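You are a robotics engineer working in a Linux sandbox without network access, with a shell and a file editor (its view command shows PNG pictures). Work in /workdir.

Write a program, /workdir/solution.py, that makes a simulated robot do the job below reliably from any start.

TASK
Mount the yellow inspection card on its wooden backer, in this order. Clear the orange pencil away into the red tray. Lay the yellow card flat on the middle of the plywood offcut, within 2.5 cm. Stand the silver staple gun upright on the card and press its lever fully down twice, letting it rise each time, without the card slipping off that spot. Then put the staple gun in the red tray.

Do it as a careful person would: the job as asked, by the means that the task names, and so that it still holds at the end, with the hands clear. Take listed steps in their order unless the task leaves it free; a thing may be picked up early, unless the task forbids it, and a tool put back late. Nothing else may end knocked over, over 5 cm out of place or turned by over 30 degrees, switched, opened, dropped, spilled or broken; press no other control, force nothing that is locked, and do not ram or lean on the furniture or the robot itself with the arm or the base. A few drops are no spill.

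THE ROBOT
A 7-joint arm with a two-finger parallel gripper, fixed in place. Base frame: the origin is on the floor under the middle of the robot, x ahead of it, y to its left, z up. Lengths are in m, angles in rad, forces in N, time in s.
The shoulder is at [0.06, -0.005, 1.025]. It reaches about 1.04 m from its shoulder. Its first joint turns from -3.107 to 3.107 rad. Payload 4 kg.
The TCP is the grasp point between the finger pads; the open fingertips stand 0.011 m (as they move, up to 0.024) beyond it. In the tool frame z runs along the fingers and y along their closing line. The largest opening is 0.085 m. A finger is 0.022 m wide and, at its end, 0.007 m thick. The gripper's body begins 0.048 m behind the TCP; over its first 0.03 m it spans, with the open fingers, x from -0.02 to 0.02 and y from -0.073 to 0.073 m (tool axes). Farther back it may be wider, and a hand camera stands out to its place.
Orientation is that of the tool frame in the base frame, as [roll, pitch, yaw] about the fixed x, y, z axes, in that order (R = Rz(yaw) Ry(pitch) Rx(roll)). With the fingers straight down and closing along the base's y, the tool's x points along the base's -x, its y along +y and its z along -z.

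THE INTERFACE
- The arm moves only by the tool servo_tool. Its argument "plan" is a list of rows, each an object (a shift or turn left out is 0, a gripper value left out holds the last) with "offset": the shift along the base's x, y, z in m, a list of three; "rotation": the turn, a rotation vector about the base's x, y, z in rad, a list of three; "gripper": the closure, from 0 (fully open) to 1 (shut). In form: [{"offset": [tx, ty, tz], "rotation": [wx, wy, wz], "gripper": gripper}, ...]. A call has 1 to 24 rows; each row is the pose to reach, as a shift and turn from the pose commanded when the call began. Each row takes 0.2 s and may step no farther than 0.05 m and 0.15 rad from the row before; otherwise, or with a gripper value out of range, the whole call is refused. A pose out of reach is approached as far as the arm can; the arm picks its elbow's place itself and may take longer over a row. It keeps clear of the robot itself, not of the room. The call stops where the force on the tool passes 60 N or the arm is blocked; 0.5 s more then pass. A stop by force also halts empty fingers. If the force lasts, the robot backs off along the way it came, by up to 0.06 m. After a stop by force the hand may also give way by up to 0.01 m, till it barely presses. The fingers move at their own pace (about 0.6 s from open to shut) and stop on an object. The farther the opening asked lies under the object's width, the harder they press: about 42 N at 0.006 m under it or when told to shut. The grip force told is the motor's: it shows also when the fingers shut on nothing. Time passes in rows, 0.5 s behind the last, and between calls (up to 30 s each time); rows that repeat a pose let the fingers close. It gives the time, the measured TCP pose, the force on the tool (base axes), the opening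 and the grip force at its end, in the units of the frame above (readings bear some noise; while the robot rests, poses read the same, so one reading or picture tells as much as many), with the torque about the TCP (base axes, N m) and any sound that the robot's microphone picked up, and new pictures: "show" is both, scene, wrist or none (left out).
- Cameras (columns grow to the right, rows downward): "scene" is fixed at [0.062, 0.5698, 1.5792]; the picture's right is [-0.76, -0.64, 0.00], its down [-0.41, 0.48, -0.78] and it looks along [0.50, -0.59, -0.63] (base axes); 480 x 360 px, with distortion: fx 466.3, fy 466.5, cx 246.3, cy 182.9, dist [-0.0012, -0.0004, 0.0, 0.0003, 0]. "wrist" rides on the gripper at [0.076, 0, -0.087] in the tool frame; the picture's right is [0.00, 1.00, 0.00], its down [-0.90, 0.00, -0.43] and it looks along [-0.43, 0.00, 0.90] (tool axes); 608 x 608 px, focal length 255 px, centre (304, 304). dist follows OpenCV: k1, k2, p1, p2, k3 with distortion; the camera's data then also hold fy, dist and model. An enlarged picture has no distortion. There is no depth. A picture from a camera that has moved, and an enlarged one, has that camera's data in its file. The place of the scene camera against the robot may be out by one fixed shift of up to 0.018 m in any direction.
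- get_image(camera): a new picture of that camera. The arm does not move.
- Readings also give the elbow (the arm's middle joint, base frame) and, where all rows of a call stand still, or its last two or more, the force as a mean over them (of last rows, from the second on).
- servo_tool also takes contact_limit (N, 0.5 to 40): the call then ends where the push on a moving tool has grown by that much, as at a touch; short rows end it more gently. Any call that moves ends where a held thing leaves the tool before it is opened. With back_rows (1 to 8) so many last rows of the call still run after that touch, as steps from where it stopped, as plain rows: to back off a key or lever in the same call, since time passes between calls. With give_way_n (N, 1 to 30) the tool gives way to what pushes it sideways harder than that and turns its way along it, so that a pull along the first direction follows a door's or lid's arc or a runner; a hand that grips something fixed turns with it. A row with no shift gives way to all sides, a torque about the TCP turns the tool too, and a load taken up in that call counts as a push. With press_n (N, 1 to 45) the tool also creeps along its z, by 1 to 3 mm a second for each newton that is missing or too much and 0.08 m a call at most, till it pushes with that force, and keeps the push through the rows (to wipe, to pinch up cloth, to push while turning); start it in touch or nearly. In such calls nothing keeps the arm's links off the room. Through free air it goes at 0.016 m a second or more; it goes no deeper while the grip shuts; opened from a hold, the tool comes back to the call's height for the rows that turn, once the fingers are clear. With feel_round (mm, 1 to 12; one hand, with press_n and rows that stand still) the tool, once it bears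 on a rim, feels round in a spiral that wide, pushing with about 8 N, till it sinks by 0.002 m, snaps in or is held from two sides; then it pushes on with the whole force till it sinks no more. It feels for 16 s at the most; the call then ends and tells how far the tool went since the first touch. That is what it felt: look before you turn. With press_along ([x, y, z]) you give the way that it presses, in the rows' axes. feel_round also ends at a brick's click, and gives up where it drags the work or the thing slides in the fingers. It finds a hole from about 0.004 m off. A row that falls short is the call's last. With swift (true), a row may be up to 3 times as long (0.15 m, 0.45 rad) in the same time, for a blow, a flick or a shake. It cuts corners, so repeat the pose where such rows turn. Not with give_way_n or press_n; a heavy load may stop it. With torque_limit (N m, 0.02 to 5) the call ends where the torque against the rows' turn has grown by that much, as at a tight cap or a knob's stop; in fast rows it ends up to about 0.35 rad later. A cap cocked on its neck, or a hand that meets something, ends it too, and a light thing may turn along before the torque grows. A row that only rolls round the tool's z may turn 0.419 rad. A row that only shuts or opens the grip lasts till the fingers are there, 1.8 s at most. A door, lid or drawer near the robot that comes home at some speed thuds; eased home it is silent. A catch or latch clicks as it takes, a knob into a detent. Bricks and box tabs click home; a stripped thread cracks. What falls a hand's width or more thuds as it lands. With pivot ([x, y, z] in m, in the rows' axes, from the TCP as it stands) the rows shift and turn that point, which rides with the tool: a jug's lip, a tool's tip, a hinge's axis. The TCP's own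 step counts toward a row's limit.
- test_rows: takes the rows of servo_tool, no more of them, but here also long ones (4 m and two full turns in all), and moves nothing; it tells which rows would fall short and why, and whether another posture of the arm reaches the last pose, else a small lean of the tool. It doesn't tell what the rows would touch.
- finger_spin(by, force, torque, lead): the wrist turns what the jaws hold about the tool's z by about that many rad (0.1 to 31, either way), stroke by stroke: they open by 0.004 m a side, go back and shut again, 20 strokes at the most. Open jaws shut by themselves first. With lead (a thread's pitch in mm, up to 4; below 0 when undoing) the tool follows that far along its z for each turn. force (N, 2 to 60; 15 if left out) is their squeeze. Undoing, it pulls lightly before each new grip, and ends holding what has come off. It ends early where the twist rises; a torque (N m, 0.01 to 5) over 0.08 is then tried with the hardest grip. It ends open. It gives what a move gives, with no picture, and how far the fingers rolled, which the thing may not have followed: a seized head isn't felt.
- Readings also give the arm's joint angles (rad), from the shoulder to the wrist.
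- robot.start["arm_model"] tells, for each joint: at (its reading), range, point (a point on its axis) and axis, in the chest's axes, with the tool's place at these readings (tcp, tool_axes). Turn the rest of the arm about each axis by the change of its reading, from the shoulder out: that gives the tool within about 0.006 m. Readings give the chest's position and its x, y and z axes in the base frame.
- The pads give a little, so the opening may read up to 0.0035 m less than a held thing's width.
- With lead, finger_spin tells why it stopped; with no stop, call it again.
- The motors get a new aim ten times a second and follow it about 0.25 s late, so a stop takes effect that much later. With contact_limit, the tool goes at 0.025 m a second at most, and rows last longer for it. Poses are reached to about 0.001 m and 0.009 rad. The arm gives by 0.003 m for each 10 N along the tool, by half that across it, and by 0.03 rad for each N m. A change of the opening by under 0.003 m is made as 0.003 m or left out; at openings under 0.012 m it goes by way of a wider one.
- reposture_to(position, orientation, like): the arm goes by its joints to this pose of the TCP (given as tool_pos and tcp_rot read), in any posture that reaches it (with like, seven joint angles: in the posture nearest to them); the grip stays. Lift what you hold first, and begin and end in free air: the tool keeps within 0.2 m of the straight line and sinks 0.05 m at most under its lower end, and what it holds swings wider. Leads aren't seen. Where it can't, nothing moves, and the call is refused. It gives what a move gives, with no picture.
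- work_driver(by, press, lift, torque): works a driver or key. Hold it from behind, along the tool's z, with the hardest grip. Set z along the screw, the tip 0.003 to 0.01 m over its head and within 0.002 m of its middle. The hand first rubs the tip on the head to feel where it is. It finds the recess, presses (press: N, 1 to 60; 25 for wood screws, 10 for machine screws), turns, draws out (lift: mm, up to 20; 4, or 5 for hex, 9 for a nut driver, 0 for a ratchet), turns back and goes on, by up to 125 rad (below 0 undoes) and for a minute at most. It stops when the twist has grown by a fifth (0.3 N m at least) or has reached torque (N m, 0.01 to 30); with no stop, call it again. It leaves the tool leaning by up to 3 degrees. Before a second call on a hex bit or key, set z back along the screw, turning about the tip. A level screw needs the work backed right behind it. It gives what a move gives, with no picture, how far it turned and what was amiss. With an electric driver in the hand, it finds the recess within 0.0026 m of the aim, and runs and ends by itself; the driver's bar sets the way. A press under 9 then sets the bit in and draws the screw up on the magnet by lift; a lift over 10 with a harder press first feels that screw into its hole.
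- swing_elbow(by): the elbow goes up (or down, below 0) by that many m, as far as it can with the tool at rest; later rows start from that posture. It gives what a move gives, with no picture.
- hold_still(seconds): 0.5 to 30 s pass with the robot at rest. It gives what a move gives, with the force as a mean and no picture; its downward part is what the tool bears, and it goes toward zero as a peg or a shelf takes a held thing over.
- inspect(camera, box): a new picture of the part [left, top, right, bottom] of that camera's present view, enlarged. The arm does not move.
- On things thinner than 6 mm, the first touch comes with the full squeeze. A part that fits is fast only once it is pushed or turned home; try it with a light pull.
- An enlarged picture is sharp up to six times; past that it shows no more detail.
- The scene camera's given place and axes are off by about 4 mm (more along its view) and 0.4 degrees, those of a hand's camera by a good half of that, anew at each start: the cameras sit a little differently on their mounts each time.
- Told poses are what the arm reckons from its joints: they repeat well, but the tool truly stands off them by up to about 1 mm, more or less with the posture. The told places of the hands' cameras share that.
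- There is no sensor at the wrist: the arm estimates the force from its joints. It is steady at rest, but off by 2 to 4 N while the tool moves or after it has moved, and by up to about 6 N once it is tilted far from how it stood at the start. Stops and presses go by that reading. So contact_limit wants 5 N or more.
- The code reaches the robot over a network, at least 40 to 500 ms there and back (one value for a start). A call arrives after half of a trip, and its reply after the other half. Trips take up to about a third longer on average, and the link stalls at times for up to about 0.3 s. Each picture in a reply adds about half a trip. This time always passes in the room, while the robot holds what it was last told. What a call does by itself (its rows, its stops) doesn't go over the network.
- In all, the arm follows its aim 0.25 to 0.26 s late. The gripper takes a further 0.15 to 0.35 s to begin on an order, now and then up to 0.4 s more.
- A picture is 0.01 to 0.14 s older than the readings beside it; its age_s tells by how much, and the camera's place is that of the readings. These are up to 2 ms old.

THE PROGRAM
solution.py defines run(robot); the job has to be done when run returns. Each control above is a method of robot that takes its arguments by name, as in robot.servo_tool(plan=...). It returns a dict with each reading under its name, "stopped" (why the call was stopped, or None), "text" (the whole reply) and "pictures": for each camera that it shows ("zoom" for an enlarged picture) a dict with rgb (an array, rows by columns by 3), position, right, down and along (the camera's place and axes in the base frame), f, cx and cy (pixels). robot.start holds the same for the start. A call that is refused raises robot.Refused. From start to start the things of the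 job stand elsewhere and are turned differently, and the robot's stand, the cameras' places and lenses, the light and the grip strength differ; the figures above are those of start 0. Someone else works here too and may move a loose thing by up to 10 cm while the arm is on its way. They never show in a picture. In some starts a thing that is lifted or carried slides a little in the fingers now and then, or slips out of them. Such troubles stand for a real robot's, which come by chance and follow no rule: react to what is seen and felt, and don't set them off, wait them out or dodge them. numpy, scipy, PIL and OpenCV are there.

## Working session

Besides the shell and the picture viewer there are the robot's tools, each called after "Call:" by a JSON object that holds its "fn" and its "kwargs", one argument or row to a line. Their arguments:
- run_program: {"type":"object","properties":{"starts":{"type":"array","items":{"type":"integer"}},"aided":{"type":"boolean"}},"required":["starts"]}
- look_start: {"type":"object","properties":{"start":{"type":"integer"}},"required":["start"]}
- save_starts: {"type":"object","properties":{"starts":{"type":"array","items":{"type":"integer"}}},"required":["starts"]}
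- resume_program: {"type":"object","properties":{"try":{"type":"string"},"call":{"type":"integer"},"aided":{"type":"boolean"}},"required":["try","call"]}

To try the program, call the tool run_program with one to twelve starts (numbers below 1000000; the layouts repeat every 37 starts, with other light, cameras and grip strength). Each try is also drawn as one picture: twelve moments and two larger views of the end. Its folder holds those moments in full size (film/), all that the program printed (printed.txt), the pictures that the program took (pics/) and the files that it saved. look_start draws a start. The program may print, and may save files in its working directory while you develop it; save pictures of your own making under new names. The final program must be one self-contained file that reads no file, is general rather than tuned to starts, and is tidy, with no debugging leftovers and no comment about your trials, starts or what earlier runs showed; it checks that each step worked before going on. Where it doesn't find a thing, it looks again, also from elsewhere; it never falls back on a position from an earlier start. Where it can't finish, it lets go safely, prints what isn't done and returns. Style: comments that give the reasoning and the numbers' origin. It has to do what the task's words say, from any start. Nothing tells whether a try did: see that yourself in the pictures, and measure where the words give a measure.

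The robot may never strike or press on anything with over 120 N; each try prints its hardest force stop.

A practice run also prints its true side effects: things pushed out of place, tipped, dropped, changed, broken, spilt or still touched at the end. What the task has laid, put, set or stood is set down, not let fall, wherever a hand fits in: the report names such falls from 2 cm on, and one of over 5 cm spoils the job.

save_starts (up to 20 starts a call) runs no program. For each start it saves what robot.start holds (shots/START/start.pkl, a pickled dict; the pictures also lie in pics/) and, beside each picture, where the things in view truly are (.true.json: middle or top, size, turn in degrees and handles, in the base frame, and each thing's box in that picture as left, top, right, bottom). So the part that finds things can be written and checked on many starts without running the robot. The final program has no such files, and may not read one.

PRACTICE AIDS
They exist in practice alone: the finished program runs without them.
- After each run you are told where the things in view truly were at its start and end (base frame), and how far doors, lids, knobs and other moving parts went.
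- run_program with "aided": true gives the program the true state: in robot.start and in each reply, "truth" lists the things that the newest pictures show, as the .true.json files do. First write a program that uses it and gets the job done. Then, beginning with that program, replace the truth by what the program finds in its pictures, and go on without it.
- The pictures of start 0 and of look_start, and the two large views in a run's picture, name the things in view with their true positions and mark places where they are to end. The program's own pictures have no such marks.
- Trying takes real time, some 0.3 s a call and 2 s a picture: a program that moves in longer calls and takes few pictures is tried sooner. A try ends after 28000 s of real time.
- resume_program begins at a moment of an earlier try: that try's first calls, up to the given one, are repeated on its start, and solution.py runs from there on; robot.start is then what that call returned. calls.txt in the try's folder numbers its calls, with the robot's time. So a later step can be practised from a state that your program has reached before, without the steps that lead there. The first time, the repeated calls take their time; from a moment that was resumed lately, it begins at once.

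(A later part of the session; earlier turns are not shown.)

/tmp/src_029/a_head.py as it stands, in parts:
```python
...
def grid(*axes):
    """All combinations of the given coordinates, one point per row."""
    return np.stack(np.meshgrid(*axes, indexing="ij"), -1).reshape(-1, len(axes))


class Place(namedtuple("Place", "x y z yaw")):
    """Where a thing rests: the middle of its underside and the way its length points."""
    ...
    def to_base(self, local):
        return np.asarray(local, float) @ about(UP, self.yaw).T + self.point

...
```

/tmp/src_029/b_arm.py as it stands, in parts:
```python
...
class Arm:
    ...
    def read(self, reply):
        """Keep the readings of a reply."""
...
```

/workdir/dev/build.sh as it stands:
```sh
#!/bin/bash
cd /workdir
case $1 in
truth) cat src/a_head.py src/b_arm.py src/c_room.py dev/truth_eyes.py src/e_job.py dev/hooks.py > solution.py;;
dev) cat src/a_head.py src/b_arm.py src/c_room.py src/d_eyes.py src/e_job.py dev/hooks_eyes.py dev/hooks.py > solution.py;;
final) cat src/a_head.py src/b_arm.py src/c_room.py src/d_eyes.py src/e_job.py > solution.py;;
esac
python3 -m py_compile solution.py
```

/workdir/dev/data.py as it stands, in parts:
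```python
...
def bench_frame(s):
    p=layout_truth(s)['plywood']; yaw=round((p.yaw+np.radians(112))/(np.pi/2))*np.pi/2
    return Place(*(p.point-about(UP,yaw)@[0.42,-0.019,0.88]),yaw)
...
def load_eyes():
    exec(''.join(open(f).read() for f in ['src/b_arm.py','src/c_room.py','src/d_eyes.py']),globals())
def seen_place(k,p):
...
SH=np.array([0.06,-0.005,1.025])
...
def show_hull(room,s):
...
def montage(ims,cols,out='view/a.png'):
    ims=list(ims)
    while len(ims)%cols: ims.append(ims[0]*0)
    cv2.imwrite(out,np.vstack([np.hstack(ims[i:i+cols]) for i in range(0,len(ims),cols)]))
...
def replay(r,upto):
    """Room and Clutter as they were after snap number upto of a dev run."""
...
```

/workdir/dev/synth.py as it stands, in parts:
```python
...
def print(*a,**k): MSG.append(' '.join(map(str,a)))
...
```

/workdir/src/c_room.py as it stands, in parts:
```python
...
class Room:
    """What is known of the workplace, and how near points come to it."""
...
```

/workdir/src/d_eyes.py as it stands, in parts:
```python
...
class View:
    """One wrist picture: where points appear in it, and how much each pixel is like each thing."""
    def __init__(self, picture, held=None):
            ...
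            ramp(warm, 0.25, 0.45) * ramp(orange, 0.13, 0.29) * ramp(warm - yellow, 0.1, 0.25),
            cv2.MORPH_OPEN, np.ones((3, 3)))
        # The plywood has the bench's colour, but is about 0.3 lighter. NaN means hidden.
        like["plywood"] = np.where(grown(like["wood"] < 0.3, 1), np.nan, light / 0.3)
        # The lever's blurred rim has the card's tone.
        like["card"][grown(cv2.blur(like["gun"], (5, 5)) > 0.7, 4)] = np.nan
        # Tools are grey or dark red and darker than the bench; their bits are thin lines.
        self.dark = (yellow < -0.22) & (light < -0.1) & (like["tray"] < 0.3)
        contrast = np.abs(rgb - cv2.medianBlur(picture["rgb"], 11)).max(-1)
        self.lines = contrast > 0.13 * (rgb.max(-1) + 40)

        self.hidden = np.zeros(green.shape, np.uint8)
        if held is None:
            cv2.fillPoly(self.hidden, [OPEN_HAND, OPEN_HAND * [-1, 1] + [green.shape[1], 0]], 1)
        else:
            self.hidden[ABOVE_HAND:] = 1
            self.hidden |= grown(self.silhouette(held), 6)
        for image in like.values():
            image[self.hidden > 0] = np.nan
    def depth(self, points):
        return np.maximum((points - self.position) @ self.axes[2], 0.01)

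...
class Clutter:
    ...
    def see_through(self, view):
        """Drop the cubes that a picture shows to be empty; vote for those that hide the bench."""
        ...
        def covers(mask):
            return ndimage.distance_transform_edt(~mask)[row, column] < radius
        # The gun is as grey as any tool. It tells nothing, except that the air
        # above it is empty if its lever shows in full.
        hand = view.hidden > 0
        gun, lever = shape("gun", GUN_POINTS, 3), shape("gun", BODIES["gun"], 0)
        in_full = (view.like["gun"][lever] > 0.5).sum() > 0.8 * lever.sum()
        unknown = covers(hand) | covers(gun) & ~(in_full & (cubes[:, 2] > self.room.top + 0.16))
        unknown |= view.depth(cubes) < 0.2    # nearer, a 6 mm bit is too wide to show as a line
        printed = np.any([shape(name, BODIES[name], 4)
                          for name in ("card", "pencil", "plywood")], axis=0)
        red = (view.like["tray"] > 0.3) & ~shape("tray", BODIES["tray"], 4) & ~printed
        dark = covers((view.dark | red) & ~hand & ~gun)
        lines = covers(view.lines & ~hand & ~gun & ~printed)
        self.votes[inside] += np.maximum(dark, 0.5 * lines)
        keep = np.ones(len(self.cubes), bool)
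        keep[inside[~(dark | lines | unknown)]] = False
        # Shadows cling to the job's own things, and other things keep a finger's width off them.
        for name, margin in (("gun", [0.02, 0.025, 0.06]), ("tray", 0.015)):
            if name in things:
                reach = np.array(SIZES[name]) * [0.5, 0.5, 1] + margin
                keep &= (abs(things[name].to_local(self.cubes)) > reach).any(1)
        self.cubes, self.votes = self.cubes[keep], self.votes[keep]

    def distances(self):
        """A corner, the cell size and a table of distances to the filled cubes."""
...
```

View /workdir/view/a.png

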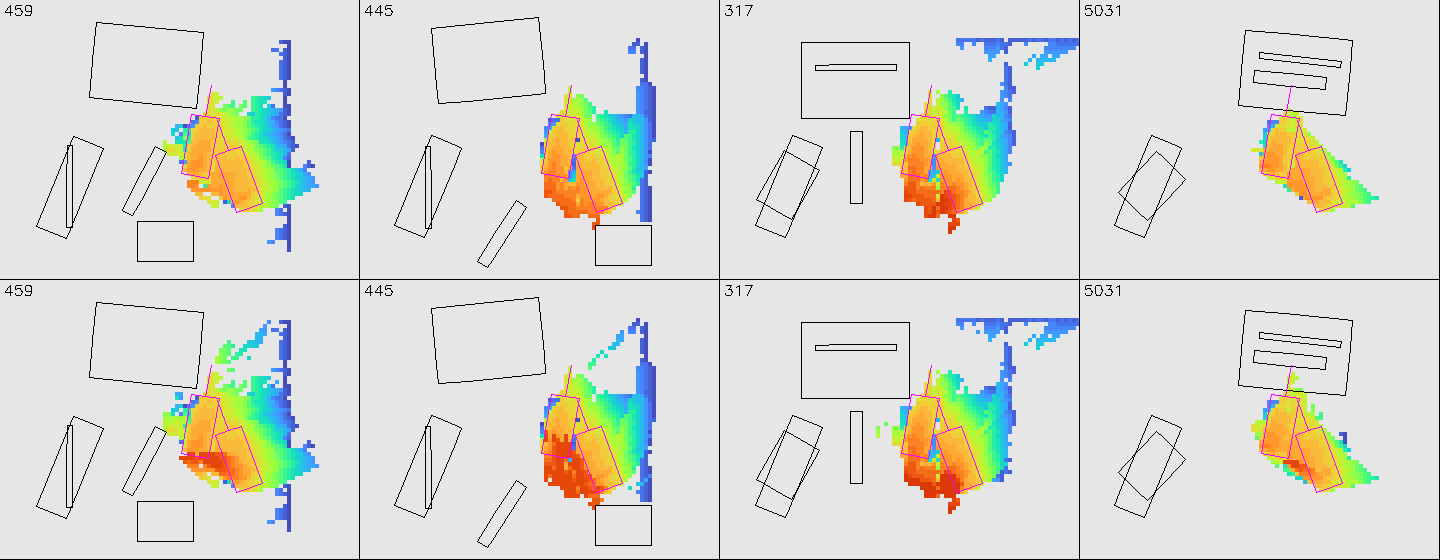

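```bash
cd /workdir; python3 - <<'EOF'
p='src/d_eyes.py'; s=open(p).read()
s=s.replace('''        unknown |= view.depth(cubes) < 0.2    # nearer, a 6 mm bit is too wide to show as a line
''','')
s=s.replace('''        contrast = np.abs(rgb - cv2.medianBlur(picture["rgb"], 11)).max(-1)
        self.lines = contrast > 0.13 * (rgb.max(-1) + 40)
''','''        self.lines, self.thick_lines = (
            np.abs(rgb - cv2.medianBlur(picture["rgb"], size)).max(-1) > 0.13 * (rgb.max(-1) + 40)
            for size in (11, 31))
''')
s=s.replace('''        self.votes[inside] += np.maximum(dark, 0.5 * lines)
''','''        # Within 0.2 m a 6 mm bit is 8 pixels wide or more.
        unknown |= covers(view.thick_lines & ~printed) & (view.depth(cubes) < 0.2)
        self.votes[inside] += np.maximum(dark, 0.5 * lines)
''')
open(p,'w').write(s)
EOF
cat > dev/t_bit4.py <<'EOF'
exec(open('dev/data.py').read())
from multiprocessing import Pool
NS=[]
for f in ('/tmp/d_eyes_before_near.py','src/d_eyes.py'):
    ns=dict(globals()); exec(''.join(open(x).read() for x in ['src/b_arm.py','src/c_room.py',f]),ns); NS.append(ns)
load_eyes()
def one(r):
    s=int(r.split('start')[1]); o=bench_frame(s)
    P=np.vstack([Place(*o.to_base([x,y,1.088]),o.yaw+np.radians(a)).to_base(grid([0.1,0.12,0.14]+e,[0],[0])) for x,y,a,e in((0.748,0.07,80,[]),(0.852,-0.012,110,[0.16]))])
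    D=[pickle.load(open(f,'rb')) for f in sorted(glob.glob(r+'/v0*.pkl'))]
    if len(D)<12 or 'edge' not in D[3] or D[3]['edge'] is None: return r,None,None
    room=Room()
    def state(d): room.top,room.edge,room.end=d['top'],Place(*d['edge']),d['end']; room.things.clear(); room.things.update({k:Place(*p) for k,p in d['things'].items()})
    state(D[3]); C=[ns['Clutter'](room,SH) for ns in NS]; out=[]; ims=[]
    for i,d in enumerate(D[:-1]):
        if i>=3: state(D[i+1]); room.things.update({k:Place(*p) for k,p in d['things'].items() if k not in room.things})
        if d['held_points'] is None and d['opening']>0.08:
            v=View(d['pic'])
            for c in C: c.see_through(v)
        if i in (16,len(D)-3):
            for c in C:
                room.clutter=corner,cell,field=c.distances(); out.append((ndimage.map_coordinates(field,((P-corner)/cell).T,order=1,cval=1),(field==0).sum()))
                if i==16: ims.append(show_hull(room,s))
    return r,out,ims
if __name__=='__main__':
    cv2.setNumThreads(1)
    runs=[r for r in sorted(glob.glob('runs/0*_start*')) if int(r[5:8]) in (26,27,28,29,33)]; IM={}
    with Pool(2) as pool:
        for r,out,ims in pool.imap(one,runs):
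            if out: print(r[5:],' | '.join('%2.0f %2.0f %5d'%(d[:3].max()*1000,d[3:].max()*1000,n) for d,n in out),flush=True); IM[r[5:]]=ims
    montage([IM[k][i] for i in (0,1) for k in ('029_start459','029_start445','026_start317','033_start5031')],4)
EOF
time OMP_NUM_THREADS=1 python3 dev/t_bit4.py
```

```text
026_start317  4  1  8491 |  4  1  8501 |  4  1  7469 |  4  1  7571
026_start320  4  3  7096 |  4  3  7146 |  4  3  6906 |  4  3  6958
026_start321  8  3  6696 |  8  3  6743 |  8  3  6502 |  8  3  6572
026_start322  1  0  8932 |  1  0  8968 |  1  0  8667 |  1  0  8710
026_start323  7  1  7061 |  7  1  7435 |  7  1  6932 |  7  1  7114
026_start324  4  3  6679 |  4  3  6788 |  4  3  6543 |  4  3  6653
026_start325  7  4  6538 |  7  4  6587 |  7  4  5796 |  7  4  5960
026_start326 12  2  7406 | 12  2  7501 | 12  2  6862 | 12  2  6955
026_start327  3  3  7987 |  3  3  8072 |  7  3  6718 |  7  3  6860
026_start328 10  4  6405 | 10  4  6454 | 10  4  5856 | 10  4  5904
026_start329 35  2  6599 |  8  2  6677 | 35  2  6486 |  8  2  6567
026_start330  5  1  6582 |  5  1  6653 |  5  1  6225 |  5  1  6291
027_start398  2  3  7450 |  2  3  7464 |  2  3  6707 |  2  3  6741
027_start400  7  2  8062 |  7  2  8123 |  7  2  7205 |  7  2  7250
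027_start401  6  3  7035 |  6  3  7080 | 45  3  6096 |  6  3  6194
027_start402 43  3  7011 |  9  3  7077 | 43  3  6750 |  9  3  6794
027_start403  4  4  6583 |  4  4  6763 |  4  4  6307 |  4  4  6360
028_start379  4  3  8298 |  4  3  8453 |  7  3  7672 |  4  3  7793
028_start398  2  3  7241 |  2  3  7417 |  2  3  6982 |  2  3  7153
028_start412  5  0  6518 |  5  0  6673 |  5  0  5806 |  5  0  6356
028_start421  4  2  8414 |  4  2  8439 |  6  2  7144 |  6  2  7174
029_start445  1  0  7778 |  1  0  7810 |  4  0  6741 |  4  0  6830
029_start447  7  3  6975 |  7  3  7018 |  7  3  6872 |  7  3  6917
029_start449  4  3  7136 |  4  3  7152 |  4  3  5661 |  4  3  5698
029_start452  3  4  6435 |  3  4  6500 |  3  4  6328 |  3  4  6356
029_start453  4  5  7364 |  4  5  7467 |  4  5  7223 |  4  5  7324
029_start458  5  3  7971 |  5  3  8081 |  5  3  7223 |  5  3  7328
029_start459  8  3  8008 |  8  3  8153 |  8  3  7413 |  8  3  9983
029_start460  3  2  7187 |  3  2  7233 |  4  2  6575 |  4  2  6639
029_start465  2  3  8167 |  2  3  8217 |  2  3  7821 |  2  3  7881
029_start473  7  3  6300 |  3  3  6392 |  8  3  5987 |  3  3  6065
029_start478  5  3  6311 |  5  3  6404 | 24  3  6003 |  5  3  6062
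029_start480  6  3  6142 |  6  3  6316 |  6  5  5676 |  6  4  5797
033_start5024  6  4  6884 |  6  4  6912 |  6  4  6164 |  6  4  6516
033_start5031 33  2  5442 |  5  2  5510 | 33  2  5051 |  5  2  5107
real	3m17.448s
user	6m11.165s
sys	0m11.460s
```

View /workdir/view/a.png

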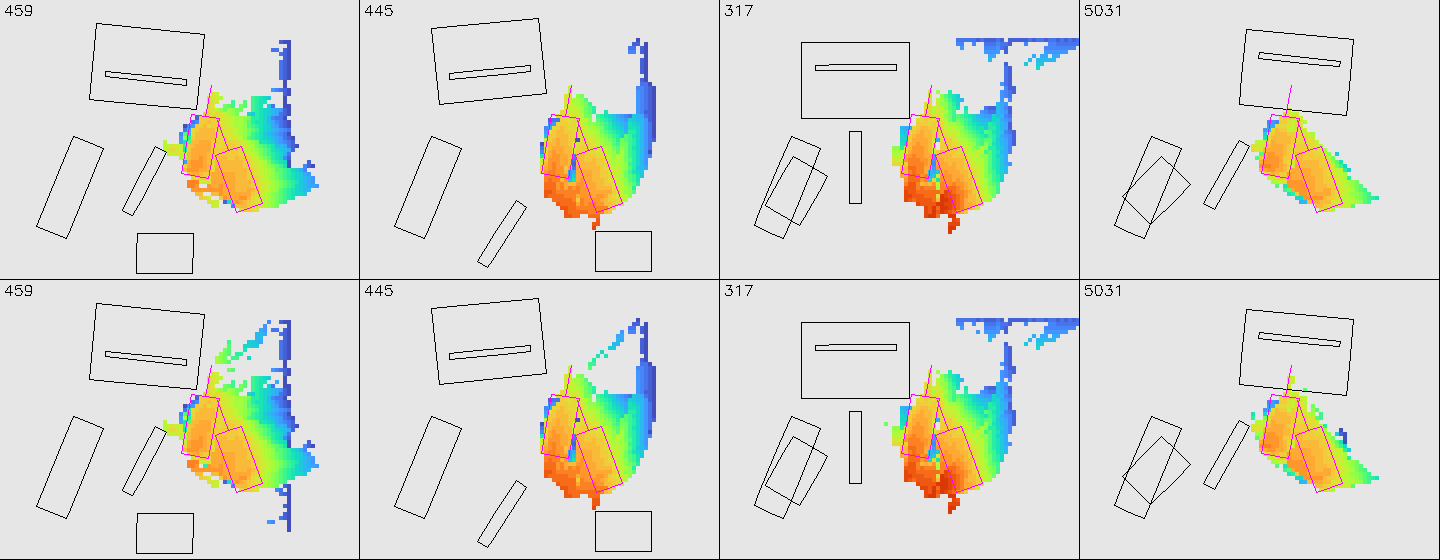

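```bash
cd /workdir; cat > /tmp/t.py <<'EOF'
exec(open('dev/data.py').read())
ims=[]
for f in ('/tmp/d_eyes_before_near.py','src/d_eyes.py'):
    exec(''.join(open(x).read() for x in ['src/b_arm.py','src/c_room.py',f]))
    for r in ('runs/029_start459','runs/028_start412','runs/033_start5024'):
        n=len(glob.glob(r+'/v0*.pkl'))-2
        room,c,D=replay(r,n); ims.append(show_hull(room,int(r.split('start')[1])))
montage(ims,3)
EOF
python3 /tmp/t.py
```

```text
(no output)
```

View /workdir/view/a.png

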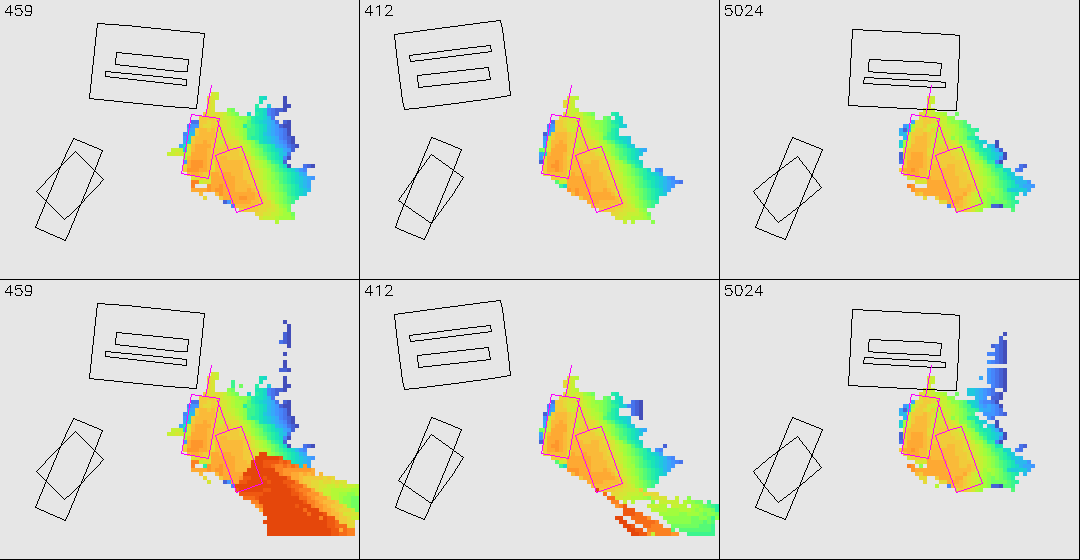

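```bash
cd /workdir; python3 dev/synth.py 'range(3700,3704)'; dev/build.sh dev
```

```text
3700 ok PeCcGllT o 0.05  0.00 card 0.631 -0.124    0 gun 0.591  0.060 -118 tray 0.606  0.279   -3 gap 4 ('hover_over', 'T') [] 25s
3701 ok PeCcGllT o 0.50  0.50 card 0.908 -0.164    0 gun 0.604 -0.137   57 tray 0.571  0.297 -174 gap -0 ('route', 'T') [] 25s
3702 ok PeCcGllT o 0.00  0.05 card 0.605 -0.133    0 gun 0.590  0.030  -90 tray 0.497  0.251   -3 gap 15 ('route', 'P') [] 21s
3703 ok PeCcGllT o 0.00  0.00 card 0.659 -0.142    0 gun 0.628  0.005   66 tray 0.504  0.240    7 gap 15 ('route', 'G') [] 17s
```

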